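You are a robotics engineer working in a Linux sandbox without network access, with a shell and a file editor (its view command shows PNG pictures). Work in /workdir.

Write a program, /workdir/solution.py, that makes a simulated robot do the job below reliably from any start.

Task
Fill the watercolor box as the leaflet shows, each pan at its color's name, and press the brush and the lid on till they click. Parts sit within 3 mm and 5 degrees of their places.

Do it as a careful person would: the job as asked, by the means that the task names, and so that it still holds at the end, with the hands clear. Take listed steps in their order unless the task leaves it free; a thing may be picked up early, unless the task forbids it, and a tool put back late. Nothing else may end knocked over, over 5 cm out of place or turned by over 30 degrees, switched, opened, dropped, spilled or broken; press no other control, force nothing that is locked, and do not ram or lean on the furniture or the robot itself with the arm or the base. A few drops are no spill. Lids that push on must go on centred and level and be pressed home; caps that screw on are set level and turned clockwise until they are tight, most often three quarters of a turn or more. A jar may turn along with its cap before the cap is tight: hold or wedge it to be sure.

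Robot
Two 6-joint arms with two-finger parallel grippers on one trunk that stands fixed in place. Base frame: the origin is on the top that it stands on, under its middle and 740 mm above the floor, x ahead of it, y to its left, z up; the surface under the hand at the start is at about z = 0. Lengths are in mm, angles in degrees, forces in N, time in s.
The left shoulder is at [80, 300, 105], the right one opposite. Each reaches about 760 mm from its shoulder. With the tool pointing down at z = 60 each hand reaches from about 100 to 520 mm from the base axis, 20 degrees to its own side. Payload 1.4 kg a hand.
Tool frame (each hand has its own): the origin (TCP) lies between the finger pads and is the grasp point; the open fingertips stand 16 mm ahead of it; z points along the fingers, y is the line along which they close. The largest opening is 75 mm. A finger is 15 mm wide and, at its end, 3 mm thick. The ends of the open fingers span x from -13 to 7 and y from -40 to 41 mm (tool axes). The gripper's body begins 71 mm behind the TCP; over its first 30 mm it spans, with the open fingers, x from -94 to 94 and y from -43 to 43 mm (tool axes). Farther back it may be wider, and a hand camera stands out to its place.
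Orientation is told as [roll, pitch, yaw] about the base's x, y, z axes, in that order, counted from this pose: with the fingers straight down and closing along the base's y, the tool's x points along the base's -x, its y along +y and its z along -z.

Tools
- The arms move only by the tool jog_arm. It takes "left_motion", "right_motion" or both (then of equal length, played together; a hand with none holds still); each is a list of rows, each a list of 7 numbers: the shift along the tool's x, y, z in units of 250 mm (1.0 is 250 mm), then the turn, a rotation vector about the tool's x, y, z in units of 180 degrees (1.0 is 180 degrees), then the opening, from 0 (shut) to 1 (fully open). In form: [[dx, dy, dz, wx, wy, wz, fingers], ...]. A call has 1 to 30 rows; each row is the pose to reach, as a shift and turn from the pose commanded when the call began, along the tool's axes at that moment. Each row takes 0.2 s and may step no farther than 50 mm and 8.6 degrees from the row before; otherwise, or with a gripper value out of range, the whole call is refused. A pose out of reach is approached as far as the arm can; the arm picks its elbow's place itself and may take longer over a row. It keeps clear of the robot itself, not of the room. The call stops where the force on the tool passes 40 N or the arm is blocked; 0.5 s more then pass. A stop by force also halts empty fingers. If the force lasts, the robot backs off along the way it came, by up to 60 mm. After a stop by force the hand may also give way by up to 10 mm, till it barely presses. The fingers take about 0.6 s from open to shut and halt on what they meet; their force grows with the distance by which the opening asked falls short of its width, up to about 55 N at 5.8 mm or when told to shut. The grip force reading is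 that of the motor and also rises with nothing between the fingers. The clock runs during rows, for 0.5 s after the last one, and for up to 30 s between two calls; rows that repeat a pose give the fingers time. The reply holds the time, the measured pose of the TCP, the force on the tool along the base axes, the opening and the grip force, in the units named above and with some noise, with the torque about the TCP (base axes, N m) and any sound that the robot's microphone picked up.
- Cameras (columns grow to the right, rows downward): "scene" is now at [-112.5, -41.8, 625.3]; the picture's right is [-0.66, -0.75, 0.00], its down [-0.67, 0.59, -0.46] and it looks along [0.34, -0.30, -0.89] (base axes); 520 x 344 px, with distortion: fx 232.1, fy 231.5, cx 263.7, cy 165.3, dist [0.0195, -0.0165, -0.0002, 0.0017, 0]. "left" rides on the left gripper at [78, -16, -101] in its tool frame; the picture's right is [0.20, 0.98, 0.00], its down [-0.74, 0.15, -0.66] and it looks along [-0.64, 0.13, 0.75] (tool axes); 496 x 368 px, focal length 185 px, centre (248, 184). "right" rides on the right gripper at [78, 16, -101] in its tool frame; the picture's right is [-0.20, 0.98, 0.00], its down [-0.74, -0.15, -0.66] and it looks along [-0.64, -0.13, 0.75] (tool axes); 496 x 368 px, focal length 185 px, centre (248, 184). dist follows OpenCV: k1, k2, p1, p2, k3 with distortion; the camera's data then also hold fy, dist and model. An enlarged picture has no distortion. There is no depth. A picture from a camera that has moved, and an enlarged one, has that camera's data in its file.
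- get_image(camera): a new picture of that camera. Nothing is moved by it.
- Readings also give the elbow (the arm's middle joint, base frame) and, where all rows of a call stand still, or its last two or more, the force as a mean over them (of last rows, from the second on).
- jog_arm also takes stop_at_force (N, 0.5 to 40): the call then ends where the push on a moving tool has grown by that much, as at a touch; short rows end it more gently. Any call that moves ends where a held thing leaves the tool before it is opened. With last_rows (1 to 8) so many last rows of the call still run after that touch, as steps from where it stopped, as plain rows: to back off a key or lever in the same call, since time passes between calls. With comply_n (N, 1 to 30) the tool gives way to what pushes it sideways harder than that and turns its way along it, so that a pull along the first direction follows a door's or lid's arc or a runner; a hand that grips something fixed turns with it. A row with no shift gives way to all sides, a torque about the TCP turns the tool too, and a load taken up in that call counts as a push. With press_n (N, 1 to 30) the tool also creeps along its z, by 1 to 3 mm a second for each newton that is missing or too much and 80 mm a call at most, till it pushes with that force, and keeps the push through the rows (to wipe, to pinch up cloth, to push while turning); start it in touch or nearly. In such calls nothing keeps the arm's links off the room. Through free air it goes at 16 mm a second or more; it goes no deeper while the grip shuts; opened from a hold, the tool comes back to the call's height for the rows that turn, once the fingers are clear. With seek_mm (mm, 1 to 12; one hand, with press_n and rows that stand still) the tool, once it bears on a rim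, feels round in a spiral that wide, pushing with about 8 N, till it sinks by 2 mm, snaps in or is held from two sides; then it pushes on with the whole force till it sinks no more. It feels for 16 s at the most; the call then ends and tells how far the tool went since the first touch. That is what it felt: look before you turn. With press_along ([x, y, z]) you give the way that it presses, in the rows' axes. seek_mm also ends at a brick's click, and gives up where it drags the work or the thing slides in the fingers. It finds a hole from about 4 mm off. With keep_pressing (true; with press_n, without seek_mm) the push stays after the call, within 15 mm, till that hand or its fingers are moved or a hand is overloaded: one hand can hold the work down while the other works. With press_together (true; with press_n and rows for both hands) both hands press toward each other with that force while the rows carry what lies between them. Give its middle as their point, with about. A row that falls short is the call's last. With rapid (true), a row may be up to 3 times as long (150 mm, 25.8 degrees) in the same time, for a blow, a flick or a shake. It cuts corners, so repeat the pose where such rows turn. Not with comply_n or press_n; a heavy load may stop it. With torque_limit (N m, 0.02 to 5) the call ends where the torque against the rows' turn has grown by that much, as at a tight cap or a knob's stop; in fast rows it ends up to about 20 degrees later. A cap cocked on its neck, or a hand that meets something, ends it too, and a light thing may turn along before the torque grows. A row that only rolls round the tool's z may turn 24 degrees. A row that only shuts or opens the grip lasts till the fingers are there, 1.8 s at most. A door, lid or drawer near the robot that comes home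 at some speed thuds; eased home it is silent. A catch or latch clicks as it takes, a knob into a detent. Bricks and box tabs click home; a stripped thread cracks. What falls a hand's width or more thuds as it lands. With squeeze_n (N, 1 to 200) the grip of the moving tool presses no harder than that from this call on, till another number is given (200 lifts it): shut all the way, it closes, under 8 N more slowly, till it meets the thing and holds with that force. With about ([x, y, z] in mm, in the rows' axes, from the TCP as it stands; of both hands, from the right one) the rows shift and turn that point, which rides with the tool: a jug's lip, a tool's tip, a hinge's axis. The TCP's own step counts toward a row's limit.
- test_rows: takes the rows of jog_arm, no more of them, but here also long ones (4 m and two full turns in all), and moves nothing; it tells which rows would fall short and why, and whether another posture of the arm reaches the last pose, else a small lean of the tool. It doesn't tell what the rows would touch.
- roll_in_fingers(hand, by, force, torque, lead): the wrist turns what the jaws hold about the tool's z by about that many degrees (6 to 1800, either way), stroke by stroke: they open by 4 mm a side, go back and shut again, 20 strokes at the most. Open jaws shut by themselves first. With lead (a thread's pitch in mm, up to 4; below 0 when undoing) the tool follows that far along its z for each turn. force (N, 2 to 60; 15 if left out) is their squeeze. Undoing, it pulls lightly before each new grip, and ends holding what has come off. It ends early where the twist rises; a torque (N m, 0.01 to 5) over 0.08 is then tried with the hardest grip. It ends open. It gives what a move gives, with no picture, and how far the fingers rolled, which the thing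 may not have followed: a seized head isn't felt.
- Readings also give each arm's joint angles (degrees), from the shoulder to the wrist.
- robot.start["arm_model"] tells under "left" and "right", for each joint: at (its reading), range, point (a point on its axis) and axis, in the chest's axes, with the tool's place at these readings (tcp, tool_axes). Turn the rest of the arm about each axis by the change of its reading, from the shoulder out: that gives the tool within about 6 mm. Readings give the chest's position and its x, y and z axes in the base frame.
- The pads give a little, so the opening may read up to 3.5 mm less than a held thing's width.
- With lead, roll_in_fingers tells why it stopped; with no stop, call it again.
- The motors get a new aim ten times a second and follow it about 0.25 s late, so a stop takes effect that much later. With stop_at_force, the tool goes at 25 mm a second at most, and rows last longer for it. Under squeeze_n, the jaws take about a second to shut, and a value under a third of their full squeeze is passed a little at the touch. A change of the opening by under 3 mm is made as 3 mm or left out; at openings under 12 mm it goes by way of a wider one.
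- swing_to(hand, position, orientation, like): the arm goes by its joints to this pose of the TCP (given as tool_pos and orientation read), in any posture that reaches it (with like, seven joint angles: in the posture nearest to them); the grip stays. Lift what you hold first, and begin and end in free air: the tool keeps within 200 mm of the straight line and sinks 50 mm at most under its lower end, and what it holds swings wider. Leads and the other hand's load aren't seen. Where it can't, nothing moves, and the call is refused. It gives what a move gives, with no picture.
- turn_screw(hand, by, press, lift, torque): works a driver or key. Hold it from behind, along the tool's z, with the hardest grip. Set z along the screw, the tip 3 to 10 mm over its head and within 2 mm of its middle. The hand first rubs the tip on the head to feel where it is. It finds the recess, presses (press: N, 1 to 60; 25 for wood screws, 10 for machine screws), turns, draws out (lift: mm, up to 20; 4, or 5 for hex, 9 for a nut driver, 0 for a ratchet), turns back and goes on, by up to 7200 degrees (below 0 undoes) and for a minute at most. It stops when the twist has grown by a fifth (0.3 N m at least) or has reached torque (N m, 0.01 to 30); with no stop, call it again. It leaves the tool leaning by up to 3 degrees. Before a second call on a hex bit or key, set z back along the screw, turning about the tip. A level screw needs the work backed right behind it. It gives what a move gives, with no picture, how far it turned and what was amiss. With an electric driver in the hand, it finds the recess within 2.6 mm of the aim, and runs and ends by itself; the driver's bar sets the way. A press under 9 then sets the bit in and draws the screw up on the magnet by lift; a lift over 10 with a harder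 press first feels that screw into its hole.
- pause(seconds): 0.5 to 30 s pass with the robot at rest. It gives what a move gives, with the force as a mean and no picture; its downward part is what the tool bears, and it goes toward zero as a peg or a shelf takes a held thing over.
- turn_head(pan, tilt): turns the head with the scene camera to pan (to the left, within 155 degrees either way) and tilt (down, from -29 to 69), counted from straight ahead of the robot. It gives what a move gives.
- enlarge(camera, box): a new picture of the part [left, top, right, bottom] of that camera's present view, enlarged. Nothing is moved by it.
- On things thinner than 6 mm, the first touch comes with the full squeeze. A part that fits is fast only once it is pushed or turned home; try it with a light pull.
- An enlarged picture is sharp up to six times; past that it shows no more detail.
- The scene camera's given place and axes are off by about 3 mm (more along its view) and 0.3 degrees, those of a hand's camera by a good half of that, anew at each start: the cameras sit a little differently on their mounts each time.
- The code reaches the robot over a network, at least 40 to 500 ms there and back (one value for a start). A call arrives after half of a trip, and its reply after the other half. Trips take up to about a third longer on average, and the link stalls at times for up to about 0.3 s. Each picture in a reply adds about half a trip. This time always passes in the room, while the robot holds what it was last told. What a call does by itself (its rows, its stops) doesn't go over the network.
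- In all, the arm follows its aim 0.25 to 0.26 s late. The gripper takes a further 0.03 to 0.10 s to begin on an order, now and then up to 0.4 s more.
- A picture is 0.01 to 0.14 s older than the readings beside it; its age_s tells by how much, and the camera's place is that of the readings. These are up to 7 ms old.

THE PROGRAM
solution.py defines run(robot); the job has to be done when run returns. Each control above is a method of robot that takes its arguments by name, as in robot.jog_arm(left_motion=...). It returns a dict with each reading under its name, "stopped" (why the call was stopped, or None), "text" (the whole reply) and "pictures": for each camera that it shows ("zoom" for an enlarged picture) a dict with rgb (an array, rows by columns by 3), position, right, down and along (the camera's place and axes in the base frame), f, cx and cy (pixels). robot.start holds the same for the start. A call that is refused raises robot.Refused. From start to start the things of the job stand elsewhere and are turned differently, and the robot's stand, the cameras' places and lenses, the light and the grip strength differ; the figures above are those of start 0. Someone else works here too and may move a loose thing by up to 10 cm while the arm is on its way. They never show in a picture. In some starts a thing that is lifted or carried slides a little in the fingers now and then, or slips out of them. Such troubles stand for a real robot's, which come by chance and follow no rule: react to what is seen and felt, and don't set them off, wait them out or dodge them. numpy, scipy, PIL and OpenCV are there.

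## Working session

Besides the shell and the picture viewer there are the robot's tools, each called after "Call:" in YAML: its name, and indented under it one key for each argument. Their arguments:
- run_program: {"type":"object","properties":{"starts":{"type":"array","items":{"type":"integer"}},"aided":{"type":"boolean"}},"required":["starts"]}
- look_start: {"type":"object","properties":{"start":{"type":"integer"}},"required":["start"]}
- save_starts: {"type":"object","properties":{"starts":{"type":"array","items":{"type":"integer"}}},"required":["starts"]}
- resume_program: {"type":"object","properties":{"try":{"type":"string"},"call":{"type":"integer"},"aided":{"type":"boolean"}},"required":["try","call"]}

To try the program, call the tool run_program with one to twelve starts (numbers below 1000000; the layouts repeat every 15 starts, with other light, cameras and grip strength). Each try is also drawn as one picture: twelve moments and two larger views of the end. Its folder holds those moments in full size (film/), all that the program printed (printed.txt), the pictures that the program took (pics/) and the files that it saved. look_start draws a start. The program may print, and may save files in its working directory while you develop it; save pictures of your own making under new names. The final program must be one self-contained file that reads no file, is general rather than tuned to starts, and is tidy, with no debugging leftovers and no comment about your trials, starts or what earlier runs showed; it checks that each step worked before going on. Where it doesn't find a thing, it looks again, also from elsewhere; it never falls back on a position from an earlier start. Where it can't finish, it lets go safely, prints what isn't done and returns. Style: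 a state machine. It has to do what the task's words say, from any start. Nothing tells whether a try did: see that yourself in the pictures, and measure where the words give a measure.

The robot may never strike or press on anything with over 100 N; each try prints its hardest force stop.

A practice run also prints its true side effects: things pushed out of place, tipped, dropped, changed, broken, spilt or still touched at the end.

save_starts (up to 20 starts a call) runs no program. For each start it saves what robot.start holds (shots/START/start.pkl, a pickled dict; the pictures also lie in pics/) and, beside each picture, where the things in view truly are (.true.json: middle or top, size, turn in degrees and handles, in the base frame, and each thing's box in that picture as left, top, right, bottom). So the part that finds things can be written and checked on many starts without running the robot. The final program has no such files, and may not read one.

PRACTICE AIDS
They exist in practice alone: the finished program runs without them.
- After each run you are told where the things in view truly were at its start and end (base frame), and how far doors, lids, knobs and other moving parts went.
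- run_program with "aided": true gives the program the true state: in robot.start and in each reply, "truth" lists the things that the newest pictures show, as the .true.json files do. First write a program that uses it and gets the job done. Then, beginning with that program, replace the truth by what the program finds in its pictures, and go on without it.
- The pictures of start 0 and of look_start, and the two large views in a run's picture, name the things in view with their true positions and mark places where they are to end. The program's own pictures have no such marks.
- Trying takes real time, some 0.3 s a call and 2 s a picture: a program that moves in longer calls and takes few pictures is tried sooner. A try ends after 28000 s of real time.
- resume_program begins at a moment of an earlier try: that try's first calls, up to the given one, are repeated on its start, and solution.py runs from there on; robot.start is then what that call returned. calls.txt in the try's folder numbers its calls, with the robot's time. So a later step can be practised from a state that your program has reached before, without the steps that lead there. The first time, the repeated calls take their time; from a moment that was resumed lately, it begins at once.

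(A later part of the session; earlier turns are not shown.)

```bash
cd /workdir; wc -l src/*.py; cat src/p1_geometry.py src/p2_pictures.py src/p3_things.py
```

```text
   193 src/p1_geometry.py
   114 src/p2_pictures.py
   146 src/p3_things.py
   258 src/p4_outlines.py
   188 src/p4b_finding.py
   215 src/p5_arm.py
   181 src/p6_planner.py
   353 src/p7_bench.py
   160 src/p8_plans.py
   394 src/p9_job.py
  2202 total
"""Fill the watercolor box as its leaflet shows, and close it.

The head camera finds the things. The hand cameras then measure each part and the tray from
close by; these looks also calibrate the arms, whose readings are some degrees off. A state
machine takes one part after the other through find, plan, pick, place and check.

Lengths are in mm and angles in degrees. A pose is a 4 x 4 matrix. The frame of a thing has its
origin under its middle, on the surface that it stands on, and z upward.
"""
import functools
import itertools
import re
from dataclasses import dataclass, field

import cv2
import numpy as np
from scipy.optimize import least_squares
from scipy.sparse.csgraph import dijkstra
from scipy.spatial import ConvexHull, KDTree
from scipy.spatial.distance import cdist
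from scipy.spatial.transform import Rotation

# ---------------------------------------------------------------------------------------------
# Poses
# ---------------------------------------------------------------------------------------------

X, Y, Z = 0, 1, 2
DOWN = np.diag([-1.0, 1.0, -1.0, 1.0])  # the tool with its fingers straight down


def shift(x=0.0, y=0.0, z=0.0):
    pose = np.eye(4)
    pose[:3, 3] = x, y, z
    return pose


def turn(axis, degrees):
    """The turn about a coordinate axis; an array of angles gives an array of poses."""
    angle = np.radians(degrees)
    pose = np.zeros(np.shape(angle) + (4, 4))
    i, j = (axis + 1) % 3, (axis + 2) % 3
    pose[..., axis, axis] = pose[..., 3, 3] = 1
    pose[..., i, i] = pose[..., j, j] = np.cos(angle)
    pose[..., j, i] = np.sin(angle)
    pose[..., i, j] = -np.sin(angle)
    return pose


def flat(x, y, yaw, z=0.0):
    """The pose of a thing that stands level; arrays give an array of poses."""
    x, y, yaw, z = np.broadcast_arrays(x, y, yaw, z)
    pose = turn(Z, yaw)
    pose[..., :3, 3] = np.stack([x, y, z], -1)
    return pose


def nudge(motion):
    """The pose for a shift and a rotation vector."""
    pose = shift(*motion[:3])
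    pose[:3, :3] = Rotation.from_rotvec(motion[3:], degrees=True).as_matrix()
    return pose


def motion_of(pose):
    return np.r_[pose[:3, 3], Rotation.from_matrix(pose[:3, :3]).as_rotvec(degrees=True)]


def inverse(pose):
    return np.linalg.inv(pose)


def carry(pose, points):
    """The points, given in the frame of the pose, in the frame around it."""
    return np.asarray(points, float) @ np.swapaxes(pose[..., :3, :3], -1, -2) + (
        pose[..., None, :3, 3] if pose.ndim > 2 else pose[:3, 3])


def yaw_of(pose):
    return float(np.degrees(np.arctan2(pose[1, 0], pose[0, 0])))


def tilt_of(pose):
    return float(np.degrees(np.arccos(np.clip(pose[2, 2], -1, 1))))


def levelled(pose, z=0.0):
    return flat(pose[0, 3], pose[1, 3], yaw_of(pose), z)


def apart(a, b):
    """The level distance between two poses."""
    return float(np.hypot(*(a[:2, 3] - b[:2, 3])))


def grid(*axes):
    return np.array(list(itertools.product(*axes)), float)


# ---------------------------------------------------------------------------------------------
# The robot's build
# ---------------------------------------------------------------------------------------------

SIDE = {"left": 1, "right": -1}
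JOINT_AXES = (Z, Y, Y, Y, X, Z)
LINKS = ((20, 0, 0), (0, 0, 264), (-60, 0, 245), (0, 0, 74), (0, 0, 0), (44, 0, 166.5))
JOINT_LOW = np.array([-148.0, -88.0, 25.0, -88.0, -88.0, -118.0])
JOINT_HIGH = np.array([148.0, 118.0, 175.0, 88.0, 88.0, 118.0])
OPENING = 75.0
FINGER_REACH = 16.0  # how far the fingertips stand ahead of the TCP

# Balls (x, y, z, radius) that cover each link, in the frame of the joint before it.
LINK_BALLS = (
    [(0, 0, -60, 50), (20, 0, 0, 52)],
    [(0, 0, z, 40) for z in (50, 95, 140, 185, 225)] + [(0, 0, 264, 50)],
    [(-45, 0, 8, 48)] + [(-60, 0, z, 38) for z in (60, 100, 140, 180, 215)],
    [(0, 0, 0, 44), (0, 0, 38, 42), (-48, 0, 74, 42), (18, 0, 74, 34)],
    [(0, 0, 25, 33), (0, 0, 58, 33)],
)
POLE_BALLS = np.array([(0, 0, 10, 52)] + [(-0.3 * z, 0, z, 30) for z in range(50, 500, 30)])


def arm_base(hand):
    return shift(60, 300 * SIDE[hand], 105)


def joint_frames(hand, joints):
    """The frames of the six joints and of the tool; also for an array of postures."""
    joints = np.asarray(joints, float)
    frames, pose = [], arm_base(hand)
    for i, (axis, link) in enumerate(zip(JOINT_AXES, LINKS)):
        frames.append(pose @ turn(axis, joints[..., i]))
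        pose = frames[-1] @ shift(*link)
    return frames + [pose]


def tool_pose(hand, joints):
    return joint_frames(hand, joints)[-1]


def joints_for(hand, pose):
    """The elbow-up posture for a tool pose (or an array of them); stretched if it is too far."""
    wrist = pose[..., :3, 3] - 44 * pose[..., :3, 0] - 166.5 * pose[..., :3, 2]
    wrist = wrist - arm_base(hand)[:3, 3]
    swing = np.arctan2(wrist[..., 1], wrist[..., 0])
    axes = turn(Z, -np.degrees(swing)) @ pose
    pitch = np.arctan2(axes[..., 0, 2], axes[..., 2, 2]) % (2 * np.pi)
    out = np.hypot(wrist[..., 0], wrist[..., 1]) - 20 - 74 * np.sin(pitch)
    up = wrist[..., 2] - 74 * np.cos(pitch)
    upper, fore = 264.0, np.hypot(60, 245)
    cosine = np.clip((out ** 2 + up ** 2 - upper ** 2 - fore ** 2) / (2 * upper * fore), -1, 1)
    bend = np.arccos(cosine)
    shoulder = np.arctan2(out, up) - np.arctan2(fore * np.sin(bend), upper + fore * cosine)
    elbow = bend + np.arctan2(60, 245)
    return np.degrees(np.stack([
        swing, shoulder, elbow, pitch - shoulder - elbow,
        -np.arcsin(np.clip(axes[..., 1, 2], -1, 1)),
        np.arctan2(axes[..., 1, 0], axes[..., 1, 1])], -1))


def joint_room(joints):
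    """How far the posture keeps from the nearest joint limit; below zero if out of reach."""
    room = np.minimum(joints - JOINT_LOW, JOINT_HIGH - joints).min(-1)
    return np.nan_to_num(room, nan=-100.0)


@functools.lru_cache(maxsize=64)
def hand_balls(hand, width):
    """Balls that cover the gripper, its fingers and its camera, in the tool's frame."""
    balls = [(x, y, -74, 19) for x in (-76, -43, -10) for y in (-26, 0, 26)]
    balls += [(92, -17 * SIDE[hand], -110, 20), (60, -14 * SIDE[hand], -112, 10),
              (25, -8 * SIDE[hand], -115, 10)]
    # At each height over the fingertip: its thickness, and how far back it spans.
    for height, thick, back in ((0, 3, -5.5), (3, 3.5, -8), (6, 4, -10), (10, 4.6, -13),
                                (14, 5.2, -16), (19, 6, -20), (25, 7, -25), (33, 9.5, -32),
                                (43, 13, -41), (55, 17, -56), (70, 24, -92)):
        radius = thick / 2
        count = 1 + int(np.ceil((12 - back - thick) / (thick + 2)))
        front = 5.5 + min(height, 6) * 0.2 + height * 0.04
        for x in np.linspace(back + radius, front - radius, count):
            for side in (1, -1):
                balls.append((x, side * (width / 2 + radius),
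                              FINGER_REACH - max(height, radius), radius))
    return np.array(balls, float)


def body_balls(frames, tool_balls):
    """The middles and radii of all balls of an arm, from the frames of its joints and tool."""
    groups = [np.array(balls, float) for balls in LINK_BALLS] + [tool_balls]
    middles = [carry(frame, balls[:, :3])
               for frame, balls in zip(frames[:5] + frames[6:], groups)]
    return np.concatenate(middles, -2), np.concatenate([balls[:, 3] for balls in groups])


# ---------------------------------------------------------------------------------------------
# Pictures
# ---------------------------------------------------------------------------------------------

class View:
    """A picture without distortion, with its lens and the pose that was read for its camera."""

    def __init__(self, rgb, lens, camera):
        self.rgb = rgb
        self.focal, self.middle = lens[0], np.array(lens[1:], float)
        self.camera = camera
        self.size = np.array(rgb.shape[1::-1])
        self.layers = {}

    @classmethod
    def of(cls, picture):
        axes = np.array([picture["right"], picture["down"], picture["along"]], float).T
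        camera = shift(*picture["position"])
        camera[:3, :3] = Rotation.from_matrix(axes).as_matrix()
        rgb, lens = np.ascontiguousarray(picture["rgb"]), [picture[k] for k in ("f", "cx", "cy")]
        if picture.get("dist") is not None:
            ideal = np.array([[lens[0], 0, lens[1] - 0.5], [0, lens[0], lens[2] - 0.5], [0, 0, 1]])
            real = ideal.copy()
            real[1, 1] = picture.get("fy", lens[0])
            rgb = cv2.undistort(rgb, real, np.array(picture["dist"], float), None, ideal)
        return cls(rgb, lens, camera)

    @classmethod
    def joined(cls, views):
        """One picture from overlapping enlargements of the same view."""
        focal = views[0].focal
        low = np.min([-v.middle * focal / v.focal for v in views], 0)
        high = np.max([(v.size - v.middle) * focal / v.focal for v in views], 0)
        size = tuple(int(n) for n in high - low)
        total, weights = np.zeros(size[::-1] + (3,), np.float32), np.zeros(size[::-1], np.float32)
        for view in views:
            scale = focal / view.focal
            offset = (0.5 - view.middle) * scale - low - 0.5
            warp = np.array([[scale, 0, offset[0]], [0, scale, offset[1]]])
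            ramps = [np.minimum(np.arange(n), np.arange(n)[::-1]) + 0.01 for n in view.size]
            weight = cv2.warpAffine(np.outer(ramps[1], ramps[0]).astype(np.float32), warp, size)
            total += weight[..., None] * cv2.warpAffine(
                view.rgb, warp, size, flags=cv2.INTER_CUBIC, borderMode=cv2.BORDER_REPLICATE)
            weights += weight
        rgb = total / np.maximum(weights, 1e-9)[..., None]
        return cls(np.clip(rgb + 0.5, 0, 255).astype(np.uint8), (focal, *-low), views[0].camera)

    def pixels(self, points):
        """Where points, given in the camera's frame, show."""
        return self.middle + self.focal * points[..., :2] / np.maximum(points[..., 2:], 1.0)

    def show(self, points):
        """Where points, given in the base frame, show."""
        return self.pixels(carry(inverse(self.camera), points))

    def holds(self, pixels, border=0.0):
        return ((pixels >= border) & (pixels <= self.size - border)).all(-1)

    def on_level(self, pixels, z):
        """The points at height z that show at these pixels."""
        rays = (np.asarray(pixels, float) - self.middle) / self.focal
        rays = np.concatenate([rays, np.ones(rays.shape[:-1] + (1,))], -1) @ self.camera[:3, :3].T
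        eye = self.camera[:3, 3]
        return eye + rays * (z - eye[2]) / np.minimum(rays[..., 2:], -1e-3)

    def layer(self, kind, blur=0.8):
        """The picture with even noise: all of its "colour", or one channel for "white" or "red"."""
        if (kind, blur) not in self.layers:
            roots = np.sqrt(self.rgb.astype(np.float32) + 5)
            red, green, blue = cv2.split(roots)
            image = {"colour": roots, "red": red - green,
                     "white": np.minimum(np.minimum(red, green), blue)}[kind]
            self.layers[kind, blur] = cv2.GaussianBlur(image, (0, 0), blur)
        return self.layers[kind, blur]


def rise(layer, difference):
    """How much an edge stands out; in colour it may rise or fall."""
    return np.sqrt((difference ** 2).mean(-1)) if layer == "colour" else difference


def sample(image, pixels):
    """The image's values at an array of pixels of any shape."""
    where = (np.clip(pixels, -1e4, 1e4).reshape(-1, 2) - 0.5).astype(np.float32)
    count = len(where)
    where = np.pad(where, ((0, -count % 512 or 512), (0, 0))).reshape(-1, 512, 2)
    values = cv2.remap(image, where, None, cv2.INTER_LINEAR, borderMode=cv2.BORDER_REPLICATE)
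    return values.reshape((-1,) + image.shape[2:])[:count].reshape(
        pixels.shape[:-1] + image.shape[2:])


def past_robot(view, arms, margin=12.0):
    """A mask of where the robot itself does not show in a picture."""
    mask = np.ones(view.rgb.shape[:2], np.uint8)
    groups = [arm.balls() for arm in arms] + [(POLE_BALLS[:, :3], POLE_BALLS[:, 3])]
    rays = np.random.default_rng(0).normal(size=(60, 3))
    rays /= np.linalg.norm(rays, axis=1, keepdims=True)
    for middles, radii in groups:
        for middle, radius in zip(carry(inverse(view.camera), middles), radii):
            skin = middle + rays * (radius + margin)
            skin = skin[skin[:, 2] > 30]
            if len(skin) > 2:
                cv2.fillConvexPoly(mask, cv2.convexHull(view.pixels(skin).astype(np.int32)), 0)
    return mask


def ground_colour(view, middle, radius, free=None):
    """The colour of the bare top around a point, though dark things may cover much of it."""
    steps = np.linspace(-radius, radius, 25)
    pixels = view.show(grid(middle[0] + steps, middle[1] + steps, (0,)))
    pixels = pixels[view.holds(pixels) & (free is None or sample(free, pixels) > 0)]
    colours = sample(view.rgb, np.vstack([pixels, view.size / 2])).astype(np.float32)
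    colours = colours[np.argsort(colours.sum(1))]
    return np.median(colours[len(colours) * 9 // 20:len(colours) * 3 // 4 + 1], 0)
# ---------------------------------------------------------------------------------------------
# The things of the job
# ---------------------------------------------------------------------------------------------

DECK, FLOOR = 13.8, 8.2  # heights of the tray's deck and of its pockets' floors
PAN_COLUMNS, PAN_ROW = np.arange(-102.0, 15.0, 29.0), 31.0
BAR_ROWS = {1: 54.5, -1: -61.85}  # where the labels show each colour as a bar
POCKETS = {"pan": (25.2, 37.2), "vial": 21.1, "cup": 39.1, "dish": (45.2, 45.2)}
CLIP_COLUMNS = (-66.0, -6.0)
END_STOPS = (-114.5, 42.5)
BRUSH_AXIS, BRUSH_RADIUS = 17.0, 5.0  # the height of the brush's axis on its rest, and its radius
LID_TOP = 38.0
LEAFLET_WIDTH, LEAFLET_HEIGHT = 421.0, 303.0
LEAFLET_SHEET = turn(X, 60)  # on its stand: x along its foot, y up the sheet, z out of its face
WARM_ROW = ("yellow", "orange", "red", "pink", "purple")
COOL_ROW = ("blue", "teal", "green", "brown", "black")
ROUND = ("vial", "cup")
LATCHED = ("brush", "lid")


def block(size, at=(0, 0, 0), rounding=0.0):
    """A box (pose, half size, radius of its upright edges) that stands on the point at."""
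    return shift(at[0], at[1], at[2] + size[2] / 2), np.array(size) / 2, rounding


BLOCKS = {
    "pan": [block((24, 36, 14))],
    "vial": [block((20, 20, 30), rounding=10)],
    "cup": [block((38, 38, 28), rounding=19)],
    "dish": [block((44, 44, 18))],
    "brush": [block((150, 10, 10), (0, 0, -5))],
    "rest": [block((88, 26, 4))] + [block((10, 24, 17), (x, 0, 0)) for x in (-34, 34)],
    "lid": [block((261, 141, LID_TOP)), block((70, 14, 22), (0, 0, LID_TOP))],
    "tray": [block((262, 142, DECK))] + [block((8, 16, 28), (x, 0, 0)) for x in CLIP_COLUMNS]
    + [block((4, 14, 25), (x, 0, 0)) for x in END_STOPS],
    "leaflet": [(LEAFLET_SHEET @ shift(0, LEAFLET_HEIGHT / 2, -3),
                 np.array([LEAFLET_WIDTH / 2, LEAFLET_HEIGHT / 2, 3]), 0.0),
                block((420, 190, 3), (0, 95, 0)), block((240, 130, 90), (0, 122, 0)),
                block((240, 55, 180), (0, 135, 0))],
}
# What the robot keeps its hands out of: the feet of its arms and of its head's pole.
ROBOT_FEET = [block((78, 218, 55), (57, y, 0)) for y in (300, -300)] + [
    block((74, 74, 100), (4, 0, 0), 37)]


@dataclass(eq=False)
class Thing:
    name: str
    kind: str
    pose: np.ndarray = None  # where it was last seen, if anywhere
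    seat: np.ndarray = None  # its place in the tray's frame
    lost: bool = True  # it has to be searched for
    done: bool = False
    tries: int = 0  # troubles with it so far
    moves: int = 0  # how often it was set down elsewhere on the table
    missed: list = field(default_factory=list)  # where a close look did not show it
    barred: list = field(default_factory=list)  # the hands and tool poses that did not get it

    @property
    def middle(self):
        return carry(self.pose, sights(self.kind)).mean(0)


def sights(kind):
    """The points of a thing between which a close look has to be aimed."""
    if kind == "brush":
        return grid((-75, 75), (0,), (0,))
    return BLOCKS[kind][kind == "lid"][0][None, :3, 3]


def job_parts():
    """The parts in the order of the leaflet's steps."""
    parts = []
    for row, y in ((WARM_ROW, PAN_ROW), (COOL_ROW, -PAN_ROW)):
        # The pans beside the clips go in first, while the fingers have room at their long sides.
        parts += [Thing(row[i], "pan", seat=shift(PAN_COLUMNS[i], y, FLOOR))
                  for i in (1, 3, 0, 2, 4)]
    return parts + [Thing("vial", "vial", seat=shift(53, 35, FLOOR)),
                    Thing("dish", "dish", seat=shift(96, -30, FLOOR)),
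                    Thing("cup", "cup", seat=shift(99, 31, FLOOR)),
                    Thing("brush", "brush", seat=shift(-36, 0, 22)),
                    Thing("lid", "lid", seat=shift(0, 0, FLOOR))]


def twins(kind):
    """The turns after which a thing of this kind looks and serves the same."""
    if kind == "brush":
        return turn(X, np.arange(-60, 61, 15))
    step = 15 if kind in ROUND else {"dish": 90, "tray": 360}.get(kind, 180)
    return turn(Z, np.arange(0, 360, step))


@dataclass
class Grip:
    tool: np.ndarray  # the tool's pose in the thing's frame
    width: float
    cost: float
    crosswise: bool  # the fingers close along the thing's x


def grips(kind):
    """The ways to hold a thing. The tool leans about its closing line only, to reach far."""
    # Where along its x, the tool's turn, the width there, the fingertips' height and their
    # shifts along the side.
    sides = {
        "pan": [(0, 0, 36, 7.3, (0, 5, -5)), (0, 90, 24, 7.3, (0, 6, -6))],
        "vial": [(0, 0, 20, 8, (0,)), (0, 0, 20, 12, (0,))],
        "cup": [(0, 0, 38, 12, (0,)), (0, 0, 38, 17, (0,))],
        "dish": [(0, 0, 44, 8, (0, 8)), (0, 0, 44, 10.5, (8, -8))],
        "brush": [(0, yaw, 10, height, (0, 10, -10)) for yaw in (0, 180) for height in (-5, -3)],
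        "lid": [(0, 0, 14, LID_TOP + 6, (0, 12))],
        "tray": [(x, yaw, 4 if yaw % 180 else 14, 17, (0,))
                 for x in END_STOPS for yaw in range(0, 360, 90)],
    }[kind]
    found = []
    for x, yaw, width, height, offsets in sides:
        for offset, lean in itertools.product(offsets, (0, 10, -10, 20, -20, 25, -25, 30, -30, 35)):
            tip = shift(-offset, 0, height + 5.5 * np.sin(np.radians(abs(lean))))
            tool = flat(x, 0, yaw) @ tip @ turn(Y, -lean) @ DOWN @ shift(z=-FINGER_REACH)
            cost = (lean / 15) ** 2 + abs(offset) / 4 + abs(x) / 60 + height - sides[0][3]
            cost += 6 * (kind == "tray" and width > 4)  # held by its edges, an end stop can twist
            found.append(Grip(tool, width, cost, yaw == 90))
    return found


def gaps(middles, radii, blocks, far=50.0):
    """The least distance from each ball to any of the blocks, counted up to far."""
    shape, middles = middles.shape[:-1], middles.reshape(-1, 3)
    radii = np.broadcast_to(radii, shape).ravel()
    least = np.full(len(middles), far)
    for pose, half, rounding in blocks:
        near = np.flatnonzero(middles[:, 2] - radii < pose[2, 3] + abs(pose[2, :3]) @ half + far)
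        over = abs((middles[near] - pose[:3, 3]) @ pose[:3, :3]) - half
        beside, above = over[:, :2] + rounding, over[:, 2]
        beside = (np.hypot(*np.maximum(beside, 0).T) - rounding
                  + np.minimum(np.maximum(*beside.T), 0))
        gap = (np.hypot(np.maximum(beside, 0), np.maximum(above, 0))
               + np.minimum(np.maximum(beside, above), 0))
        least[near] = np.minimum(least[near], gap - radii[near])
    return least.reshape(shape)


def blocks_of(kind, pose):
    return [(pose @ local, half, rounding) for local, half, rounding in BLOCKS[kind]]
```

```bash
cd /workdir; cat src/p4_outlines.py src/p4b_finding.py
```

```text
# ---------------------------------------------------------------------------------------------
# Outlines: points on the edges of a thing, and how to fit them to a picture
# ---------------------------------------------------------------------------------------------

# The columns of an outline. Seen along ALONG, the brighter side of an edge is its left one. An
# edge shows from where FACING points and BEHIND does not; either may be nil. With a RADIUS, the
# point lies on the axis of a round part whose contour runs that far to its left.
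POINT, ALONG, FACING, BEHIND, RADIUS = slice(0, 3), slice(3, 6), slice(6, 9), slice(9, 12), 12


def line(start, end, step, facing=(0, 0, 0), behind=(0, 0, 0), radius=(0, 0)):
    start, end = np.array(start, float), np.array(end, float)
    length = np.linalg.norm(end - start)
    count = max(1, round(length / step))
    shares = (np.arange(count)[:, None] + 0.5) / count
    return np.hstack([start + (end - start) * shares,
                      np.tile(np.r_[(end - start) / length, facing, behind], (count, 1)),
                      radius[0] + (radius[1] - radius[0]) * shares])


def loop(size, at, step, bright="inside", shows="all"):
    """A level rectangle, or a circle if size is a number; shows: "all", "near" or "far"."""
    if np.ndim(size):
        corners = np.array([(1, 1), (-1, 1), (-1, -1), (1, -1)]) * size / 2
    else:
        angles = np.linspace(0, 2 * np.pi, round(np.pi * size / step), endpoint=False)
        corners = np.c_[np.cos(angles), np.sin(angles)] * size / 2 / np.cos(angles[1] / 2)
    corners = np.c_[corners, np.zeros(len(corners))] + at
    sides = []
    for start, end in zip(corners, np.roll(corners, -1, 0)):
        outward = np.cross(end - start, (0, 0, 1)) / np.linalg.norm(end - start)
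        ends = (start, end) if bright == "inside" else (end, start)
        sides.append(line(*ends, step, outward * {"all": 0, "near": 1, "far": -1}[shows]))
    return np.vstack(sides)


def contour(start, end, radius, step, bright="inside"):
    """The two sides of a round part, with its radii at both ends."""
    radius = np.array(radius) * (-1 if bright == "inside" else 1)
    return np.vstack([line(start, end, step, radius=radius),
                      line(end, start, step, radius=radius[::-1])])


def silhouette(corners, step):
    """The edges that part a dark convex body from what is behind it."""
    hull, edges = ConvexHull(corners), []
    for face, plane, neighbours in zip(hull.simplices, hull.equations, hull.neighbors):
        for i, neighbour in enumerate(neighbours):
            inside, start, end = hull.points[np.roll(face, -i)]
            normal, beyond = plane[:3], hull.equations[neighbour, :3]
            if np.cross(end - start, inside - start) @ normal > 0:
                start, end = end, start
            if normal @ beyond < 0.99:
                edges.append(line(start, end, step, normal, beyond))
    return np.vstack(edges)


def moved(outline, pose):
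    outline = outline.copy()
    outline[:, :RADIUS] = (outline[:, :RADIUS].reshape(-1, 4, 3) @ pose[:3, :3].T).reshape(-1, 12)
    outline[:, POINT] += pose[:3, 3]
    return outline


def tray_outline(parts=()):
    """The tray with its labels and pockets, and with the pans that are in it."""
    edges = [loop((262, 142), (0, 0, 7.3), 4.5, "outside", "far"),
             loop((262, 142), (0, 0, 2.3), 4.5, "outside", "near")]
    for side in (1, -1):
        edges.append(loop((145.3, 12.35), (-44.05, side * 58.18, DECK), 3.6))
        edges += [loop((22.8, 2.53), (x, BAR_ROWS[side], DECK), 4.6, "outside")
                  for x in PAN_COLUMNS]
    for part in parts or job_parts():
        at = part.seat[:2, 3]
        if part.kind in POCKETS and not part.done:
            edges += [loop(POCKETS[part.kind], (*at, DECK), 4.5, "outside"),
                      loop(POCKETS[part.kind], (*at, FLOOR), 6, shows="far")]
        elif part.kind == "pan":
            edges += [loop((24.3, 36.3), (*at, FLOOR + 14), 7, shows="far"),
                      loop((20.8, 32.8), (*at, FLOOR + 14), 7, "outside")]
    return np.vstack(edges)


def finger_outline(width):
    """The fingertips in the tool's frame, as the hand's camera sees them."""
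    edges = []
    for side in (1, -1):
        corners = np.array([(-19.1, 0, -0.7), (-5, 0, 15.3), (5.7, 0, 15.3), (5.7, 2.6, 15.3),
                            (6, 5.5, -1.7)])[::side]
        corners[:, 1] = side * (corners[:, 1] + width / 2)
        edges += [line(start, end, 1.3) for start, end in zip(corners, corners[1:])]
    return np.vstack(edges)


def pan_outline(step):
    return np.vstack([loop((24.15, 36.15), (0, 0, 14), step, shows="far"),
                      loop((21, 33), (0, 0, 14.2), step, "outside"),
                      loop((24.15, 36.15), (0, 0, 12.85), step, shows="near"),
                      loop((24, 36), (0, 0, 6.2), step, "outside", "near")])


def brush_outline():
    """The red handle and the brown bristles, which point along x."""
    edges = [contour((0, 0, start), (0, 0, end), radii, 3.5) for start, end, *radii in (
        (-74, -66, 3.25, 4.15), (-66, -56, 4.15, 4.6), (-56, 36, 4.6, 4.55), (58, 65, 3.8, 3.6))]
    edges += [contour((0, 0, 66), (0, 0, 73), (3.25, 1.7), 1.2),
              loop(9.4, (0, 0, 36.4), 0.6, "outside", "near"),
              loop(7.8, (0, 0, 57.1), 0.6, shows="near")]
    angles = np.radians(np.arange(0, 360, 8))
    butt = silhouette([(radius * np.cos(angle), radius * np.sin(angle), z)
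                       for z, radius in ((-75, 3.2), (-66, 4.2)) for angle in angles], 9)
    butt[:, ALONG] *= -1
    return moved(np.vstack(edges + [butt[butt[:, 2] < -74.9]]), turn(Y, 90))


def handle_outline(step):
    profile = ((35.9, LID_TOP - 0.8), (34.3, 56.5), (32.2, 60))
    return silhouette([(end * x, side * 6.8, z) for x, z in profile
                       for end in (1, -1) for side in (1, -1)], step)


OUTLINES = {
    "tray": tray_outline(),
    "pan": pan_outline(1.5),
    "vial": np.vstack([loop(17, (0, 0, 30), 1.3), loop(17, (0, 0, 22), 1.3, shows="near"),
                       loop(20, (0, 0, 1.5), 1.5, shows="near"),
                       contour((0, 0, 2), (0, 0, 19), (10, 10), 1.5),
                       contour((0, 0, 23), (0, 0, 29), (8.5, 8.5), 1.5)]),
    "cup": np.vstack([loop(38, (0, 0, 28), 2), loop(32.9, (0, 0, 28), 2),
                      loop(38, (0, 0, 1.2), 2, shows="near"),
                      contour((0, 0, 3), (0, 0, 26), (19, 19), 2)]),
    "dish": np.vstack([loop((44, 44), (0, 0, 18), 2), loop(35.9, (0, 0, 18), 2.5),
                       loop((44, 44), (0, 0, 2.1), 2, shows="near")]),
    "brush": brush_outline(),
    "lid": handle_outline(2),
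    "leaflet": moved(loop((LEAFLET_WIDTH, LEAFLET_HEIGHT), (0, LEAFLET_HEIGHT / 2, 0), 6),
                     LEAFLET_SHEET),
}
LAYERS = {"tray": "white", "pan": "white", "vial": "colour", "cup": "colour", "dish": "colour",
          "brush": "red", "lid": "white"}


def edge_points(outline, eye):
    """Where an outline's points lie as seen from the eye, and which of them face it."""
    rays = outline[:, POINT] - eye[..., None, :]
    rays = rays / np.linalg.norm(rays, axis=-1, keepdims=True)
    points = outline[:, POINT] + np.zeros_like(rays)
    if outline[:, RADIUS].any():
        left = np.cross(outline[:, ALONG], rays)
        left /= np.linalg.norm(left, axis=-1, keepdims=True) + 1e-9
        points = points + left * outline[:, RADIUS, None]
    facing, behind = (-(rays * outline[:, side]).sum(-1) for side in (FACING, BEHIND))
    shown = np.where(outline[:, BEHIND].any(1), (facing > 0) & (behind <= 0), facing > 0.12)
    return points, shown | ~outline[:, FACING].any(1)


def hidden(eye, points, balls, blocks):
    """Which points lie behind one of the balls (middles, radii) or blocks."""
    rays = points - eye
    covered = np.zeros(len(points), bool)
    if balls is not None:
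        middles, radii = balls[0] - eye, balls[1]
        lengths = np.linalg.norm(rays, axis=1, keepdims=True)
        depths = rays / lengths @ middles.T
        covered = (((middles ** 2).sum(1) - depths ** 2 < radii ** 2)
                   & (depths > 0) & (depths < lengths + radii)).any(1)
    for pose, half, _ in blocks:
        start, steps = carry(inverse(pose), eye), rays @ pose[:3, :3] + 1e-9
        walls = np.stack([(-half - 1 - start) / steps, (half + 1 - start) / steps])
        enter, leave = walls.min(0).max(1), walls.max(0).min(1)
        covered |= (enter < leave) & (enter < 1) & (leave > 0)
    return covered


def edge_offsets(view, layer, pixels, across, reach):
    """How far across (in pixels) the nearest rise of the layer lies, and how strong it is."""
    blur = max(0.7, round(reach / 3) / 2)
    spacing = max(0.5, blur / 1.5)
    steps = np.arange(-np.ceil(reach / spacing) - 2, np.ceil(reach / spacing) + 3) * spacing
    along = np.c_[-across[:, 1], across[:, 0]]
    lines = pixels[:, None] + across[:, None] * steps[:, None]
    profile = sum(sample(view.layer(layer, blur), lines + along[:, None] * aside)
                  for aside in (-1.2, 0, 1.2)) / 3
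    rises = rise(layer, profile[:, 2:] - profile[:, :-2])
    before, here, after = rises[:, :-2], rises[:, 1:-1], rises[:, 2:]
    peaks = np.where((here > before) & (here >= after) & (here > 0.1), here, 0)
    best = np.arange(len(pixels)), (peaks * np.exp(-(steps[2:-2] / reach) ** 2)).argmax(1)
    bend = np.minimum(before[best] - 2 * here[best] + after[best], -1e-6)
    offsets = steps[2:-2][best[1]] + spacing * (before[best] - after[best]) / bend / 2
    return np.where(peaks[best] > 0, offsets, 0), np.minimum(peaks[best], 1)


@dataclass
class Fit:
    pose: np.ndarray
    share: float  # of the edges in sight, how many were found in their place
    sight: float  # of the edges that face the camera, how many were in sight
    spread: np.ndarray  # the pose's standard deviations


def best_of(fits):
    return max(fits, key=lambda fit: fit.share)


def fit_outline(view, outline, guess, spread, reach, cover=(None, ()), layer="white"):
    """The pose near the guess at which the outline lies on the picture's edges.

    spread is the doubt in the guess, in the thing's own axes; reach is how far off, in mm, its
    edges may show; cover holds the balls and blocks that may stand in the way.
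    """
    # Besides the pose, it is unknown how much thicker than it is a blurred red thing shows.
    pose, prior = guess, np.diag(np.r_[spread, 0.25 if layer == "red" else 0.01] ** -2)
    eye = view.camera[:3, 3]
    for i, span in enumerate(np.geomspace(max(reach, 0.7), 0.7, 3 + int(reach ** 0.6))):
        points, shown = edge_points(outline, carry(inverse(pose), eye))
        if i % 3 == 0:
            free = ~hidden(eye, carry(pose, points), *cover)
        local = inverse(view.camera) @ pose
        seen = carry(local, points)
        use = shown & free & view.holds(view.pixels(seen), 3) & (seen[:, 2] > 30)
        if not use.any():
            return Fit(guess, 0.0, 0.0, np.array(spread, float))
        seen, pixels = seen[use], view.pixels(seen[use])
        along = view.pixels(seen + outline[use, ALONG] @ local[:3, :3].T * 0.1) - pixels
        across = np.c_[along[:, 1], -along[:, 0]] / np.hypot(*along.T)[:, None]
        scales = view.focal / seen[:, 2]
        window = max(span * np.median(scales), 1.5)
        offsets, strengths = edge_offsets(view, layer, pixels, across, window)
        offsets, windows = offsets / scales, window / scales
        slopes = np.c_[across, -(across * seen[:, :2]).sum(1) / seen[:, 2]] @ local[:3, :3]
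        slopes = np.c_[slopes, np.radians(np.cross(points[use], slopes)), np.ones(len(slopes))]
        motion, so_far = np.zeros(7), np.r_[motion_of(inverse(guess) @ pose), 0]
        for tightness in (1, 0.6, 0.4, 0.3, 0.3):
            misses = (offsets - slopes @ motion) / (tightness * windows)
            weights = strengths / (1 + misses ** 2) ** 2 / (0.4 * windows) ** 2
            knowledge = slopes.T @ (slopes * weights[:, None]) + prior
            motion = np.linalg.solve(knowledge, slopes.T @ (weights * offsets) - prior @ so_far)
        pose = pose @ nudge(motion[:6])
    found = (abs(offsets - slopes @ motion) < np.maximum(0.7 / scales, 0.35)) & (strengths > 0.15)
    spread = np.sqrt(np.diag(inverse(knowledge)))[:6]
    return Fit(pose, found.mean(), len(found) / shown.sum(), spread)


def outline_contrast(view, outline, poses, blur, layer="white"):
    """For each of these poses of a thing, how well its edges show in the picture."""
    contrasts, image = [], view.layer(layer, blur)
    for part in np.array_split(poses, 1 + len(poses) * len(outline) // 100000):
        local = inverse(view.camera) @ part
        eyes = -(local[:, None, :3, 3] @ local[:, :3, :3])[:, 0]
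        points, shown = edge_points(outline, eyes)
        pixels = view.pixels(carry(local, points))
        along = view.pixels(carry(local, points + outline[:, ALONG])) - pixels
        across = along[..., ::-1] * (1, -1) / (np.linalg.norm(along, axis=-1)[..., None] + 1e-9)
        rises = rise(layer, sample(image, pixels + 1.2 * blur * across)
                     - sample(image, pixels - 1.2 * blur * across))
        rises = np.tanh(rises) * shown * view.holds(pixels)
        contrasts.append(rises.sum(1) / shown.sum(1))
    return np.concatenate(contrasts)
# ---------------------------------------------------------------------------------------------
# Finding things on the table
# ---------------------------------------------------------------------------------------------

def features(view, table):
    """Maps from 0 to 1 of what a picture shows; table is the colour of the bare top."""
    white, shades = view.layer("white", 0.6), view.layer("colour", 0.6) / np.sqrt(table + 5)
    least, most = shades.min(2), shades.max(2)
    square = np.ones((5, 5), np.uint8)
    edges = cv2.morphologyEx(white, cv2.MORPH_GRADIENT, square[2:, 2:])
    maps = {
        "line": cv2.morphologyEx(white, cv2.MORPH_TOPHAT, square),
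        "edge": edges / 0.8,
        "light": (least - 1.03) / 0.12,
        "dark": (0.93 - most) / 0.12,
        "red": (shades[..., 0] - shades[..., 1] - 0.04) / 0.12,
        "vivid": (most - least - 0.15) / 0.1,
        "bare": np.min([(0.1 - most + least) / 0.04, (0.25 - abs(least - 0.97)) / 0.08,
                        (0.8 - edges) / 0.4], 0),
    }
    return {name: np.clip(image, 0, 1, out=image) for name, image in maps.items()}


def ring(size, step):
    return loop(size, (0, 0, 0), step)[:, :2]


def patch(size, at, step):
    return grid(*[np.arange(step - s, s, 2 * step) / 2 for s in size]) + at


@dataclass
class Pattern:
    """How a kind of thing looks from above."""
    kind: str
    step: float
    yaws: range
    count: int  # how many of the likeliest places to look into
    share: float  # of its edges, how many have to show there
    marks: list  # features, each with the height and the points at which it shows


PATTERNS = [
    Pattern("tray", 5, range(0, 360, 5), 3, 0.6, [
        ("dark", DECK, patch((250, 20), (0, 0), 5)),
        ("dark", DECK, np.vstack([patch((90, 10), (80, y), 5) for y in (58, -58)])),
        ("not dark", DECK, patch((140, 10), (-44, 58), 5)),
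        ("not dark", DECK, patch((140, 10), (-44, -58), 5)), ("bare", 7, ring((295, 175), 5))]),
    Pattern("pan", 1.5, range(0, 180, 10), 16, 0.48, [
        ("line", 14, side) for side in np.split(ring((22.5, 34.5), 1.15), [20, 50, 70])] + [
        ("not line", 14, patch((12, 24), (0, 0), 1.5))]),
    Pattern("pan", 2.5, range(0, 180, 12), 12, 0.45, [
        ("vivid", 14, patch((17.5, 30), (0, 0), 2.5)), ("not vivid", 14, ring((30, 42), 2.5))]),
    Pattern("vial", 2, range(1), 6, 0.55, [
        ("dark", 30, ring(11, 2)), ("red", 18, ring(18, 2)), ("bare", 15, ring(56, 2))]),
    Pattern("dish", 2, range(0, 90, 10), 4, 0.7, [
        ("light", 18, side) for side in np.split(ring((40, 40), 2), 4)] + [
        ("bare", 9, ring((70, 70), 3))]),
    Pattern("brush", 2.5, range(0, 180, 4), 4, 0.55, [
        ("red", BRUSH_AXIS, patch((50, 5), (x, 0), 2.5)) for x in (-27, 27)] + [
        ("not red", BRUSH_AXIS, patch((100, 5), (0, y), 2.5)) for y in (12, -12)]),
    Pattern("cup", 1.5, range(1), 14, 0.4, [
        ("edge", 28, arc) for arc in np.array_split(ring(35, 1.5), 4)] + [
        ("bare", 14, ring(76, 3))]),
    Pattern("lid", 3, range(0, 180, 6), 5, 0.65, [
        ("dark", 50, patch((30, 9), (x, 0), 3)) for x in (-17, 17)] + [
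        ("bare", 50, side) for side in np.split(ring((104, 60), 4), [26, 41, 67])]),
]


def likely_poses(view, maps, free, pattern, area):
    """The level poses in an area (two corners) at which the picture looks most like a pattern."""
    plans = []
    xs, ys = (np.arange(low, high, pattern.step) for low, high in np.transpose(area))
    for name, z, _ in pattern.marks:
        pixels = view.show(np.stack(np.meshgrid(xs, ys, z, indexing="ij"), -1)[:, :, 0])
        values, negated = sample(maps[name.split()[-1]], pixels), name.startswith("not")
        unseen = np.float32(0.6 if negated or name == "bare" else 0.1)
        plans.append(np.where(sample(free, pixels) * view.holds(pixels),
                              1 - values if negated else values, unseen))
    best, yaws = np.zeros((2, len(xs), len(ys)), np.float32)
    for yaw in pattern.yaws:
        scores = 1.0
        for plan, (_, _, points) in zip(plans, pattern.marks):
            cells = np.round(points @ turn(Z, yaw)[:2, :2].T / pattern.step).astype(int)
            half = abs(cells).max(0)
            kernel = np.zeros(2 * half + 1, np.float32)
            np.add.at(kernel, tuple((cells + half).T), 1 / len(cells))
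            scores = scores * cv2.filter2D(plan, -1, kernel)
        yaws[scores > best] = yaw
        best = np.maximum(best, scores)
    poses, near = [], int(22 / pattern.step)
    while len(poses) < pattern.count and best.max() > 0.1:
        i, j = np.unravel_index(best.argmax(), best.shape)
        poses.append(flat(xs[i], ys[j], yaws[i, j]))
        best[max(i - near, 0):i + near, max(j - near, 0):j + near] = 0
    if pattern.kind == "brush":  # only its red part was looked for, which lies off its middle
        return [pose @ flat(x, 0, yaw, BRUSH_AXIS) for pose in poses
                for x, yaw in ((19, 0), (-19, 180))]
    return poses


def settle(view, kind, pose, reach, twist, spread, cover, outline=None):
    """Fit a thing that lies within reach (mm) and twist (degrees) of the pose."""
    outline, layer = OUTLINES[kind] if outline is None else outline, LAYERS[kind]
    scale = view.focal / np.linalg.norm((view.camera - pose)[:3, 3])
    step = max(reach / 9, 1.0, 1.3 / scale)
    turns = int(np.radians(twist) * abs(outline[:, :2]).max() / step / 1.5 + 0.7)
    shifts = np.linspace(-reach, reach, 2 * int(reach / step) + 1)
    yaws = np.linspace(-twist, twist, 2 * turns + 1) * (turns > 0)
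    poses = pose @ flat(*grid(shifts, shifts, yaws).T)
    contrasts = outline_contrast(view, outline[::1 + len(outline) // 120], poses,
                                 float(np.clip(round(step * scale / 1.5), 1, 4)), layer)
    fits = []
    for _ in range(1 + int(reach / 10)):
        best = poses[contrasts.argmax()]
        contrasts[np.hypot(*(poses - best)[:, :2, 3].T) < 2.5 * step] = -1
        fits.append(fit_outline(view, outline, best, spread, 1.5 * step, cover, layer))
    fit = best_of(fits)
    if kind == "brush":  # the wrong way round, it has no brown bristles beyond a bare ferrule
        points = carry(fit.pose, grid((47, 63), (0,), (3,)))
        ferrule, bristles = sample(view.layer("red"), view.show(points))
        fit.share *= 1.0 if bristles > ferrule + 0.5 else 0.7
    return fit


def hunt(view, outline, guess, cover):
    """Fit the tray in a picture whose camera may be some centimetres and degrees off."""
    chance, best = np.random.default_rng(0), Fit(guess, 0.0, 0.0, None)
    for scale, blur in ((1, 4), (1, 3), (0.5, 3), (0.3, 2)):
        motions = chance.normal(size=(750, 6)) * scale * (14, 14, 12, 2.5, 2.5, 3)
        poses = best.pose @ np.array([nudge(motion) for motion in motions])
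        contrasts = outline_contrast(view, outline[::1 + len(outline) // 120], poses, blur)
        best = best_of([best] + [fit_outline(view, outline, pose, (20, 20, 20, 4, 4, 5), 8, cover)
                                 for pose in poses[np.argsort(-contrasts)[:3]]])
        if best.share > 0.7:
            break
    return best


# The red, green and blue light that each paint gives back, counted in that of the bare top.
PAINTS = {
    "yellow": (3.41, 2.47, 0.09), "orange": (3.25, 0.87, 0.11), "red": (2.53, 0.07, 0.10),
    "pink": (3.15, 0.38, 1.14), "purple": (0.72, 0.20, 1.53), "blue": (0.11, 0.44, 2.13),
    "teal": (0.07, 1.52, 1.50), "green": (0.16, 1.41, 0.26), "brown": (0.73, 0.32, 0.17),
    "black": (0.11, 0.10, 0.11),
}


def paint_of(view, pose, table):
    """The name of the paint in the pan at this pose, or None if it is like none of them."""
    pixels = view.show(carry(pose, grid(np.linspace(-7, 7, 5), np.linspace(-12, 12, 7), (14,))))
    gains, glares = grid(np.linspace(0.75, 1.27, 5), (0, 0.04, 0.1, 0.17, 0.25, 0.35)).T[..., None]
    lights = np.array(list(PAINTS.values()))[:, None] * gains + glares
    misses = np.minimum(table * lights ** (1 / 2.2), 254) - np.median(sample(view.rgb, pixels), 0)
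    misses = np.linalg.norm(misses, axis=-1).min(1) / table.mean()
    return list(PAINTS)[misses.argmin()] if misses.min() < 0.25 else None


def find_leaflet(view, free, cover):
    """The fit of the leaflet's sheet: bright paper with darker things around it."""
    paper = features(view, ground_colour(view, (300, 0), 240, free))["light"]
    face, inner, outer = (
        carry(LEAFLET_SHEET @ shift(0, LEAFLET_HEIGHT / 2), np.pad(points, ((0, 0), (0, 1))))
        for points in (patch((400, 280), (0, 0), 45), ring((385, 265), 30), ring((455, 335), 30)))

    def score(poses):
        total = 0
        for points, weight, level in ((face, 1, 0.5), (inner, 1.5, 0.5), (outer, -1, 0.25)):
            pixels = view.show(carry(poses, points))
            seen = sample(free, pixels) * view.holds(pixels)
            total = total + weight * (seen * (sample(paper, pixels) - level)).mean(1)
        return total

    def fit(pose):
        return fit_outline(view, OUTLINES["leaflet"], pose, (20, 20, 3, 2, 2, 5), 22, cover)

    def merit(found):
        return found.share ** 2 * found.sight + score(found.pose[None])[0] / 3

    poses = flat(*grid(np.arange(200, 901, 25), np.arange(-700, 701, 25), np.arange(0, 360, 8)).T)
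    poses = poses[(poses[:, :3, 1] * poses[:, :3, 3]).sum(1) > -60]  # those that face the robot
    scores = np.concatenate([score(part) for part in np.array_split(poses, 30)])
    best = max(map(fit, poses[np.argsort(-scores)[:30]]), key=merit)
    for motion in np.random.default_rng(0).normal(size=(60, 6)) * (15, 15, 8, 4, 3, 3):
        if best.share < 0.9:  # it may stand askew
            best = max(best, fit(best.pose @ nudge(motion)), key=merit)
    return best
```

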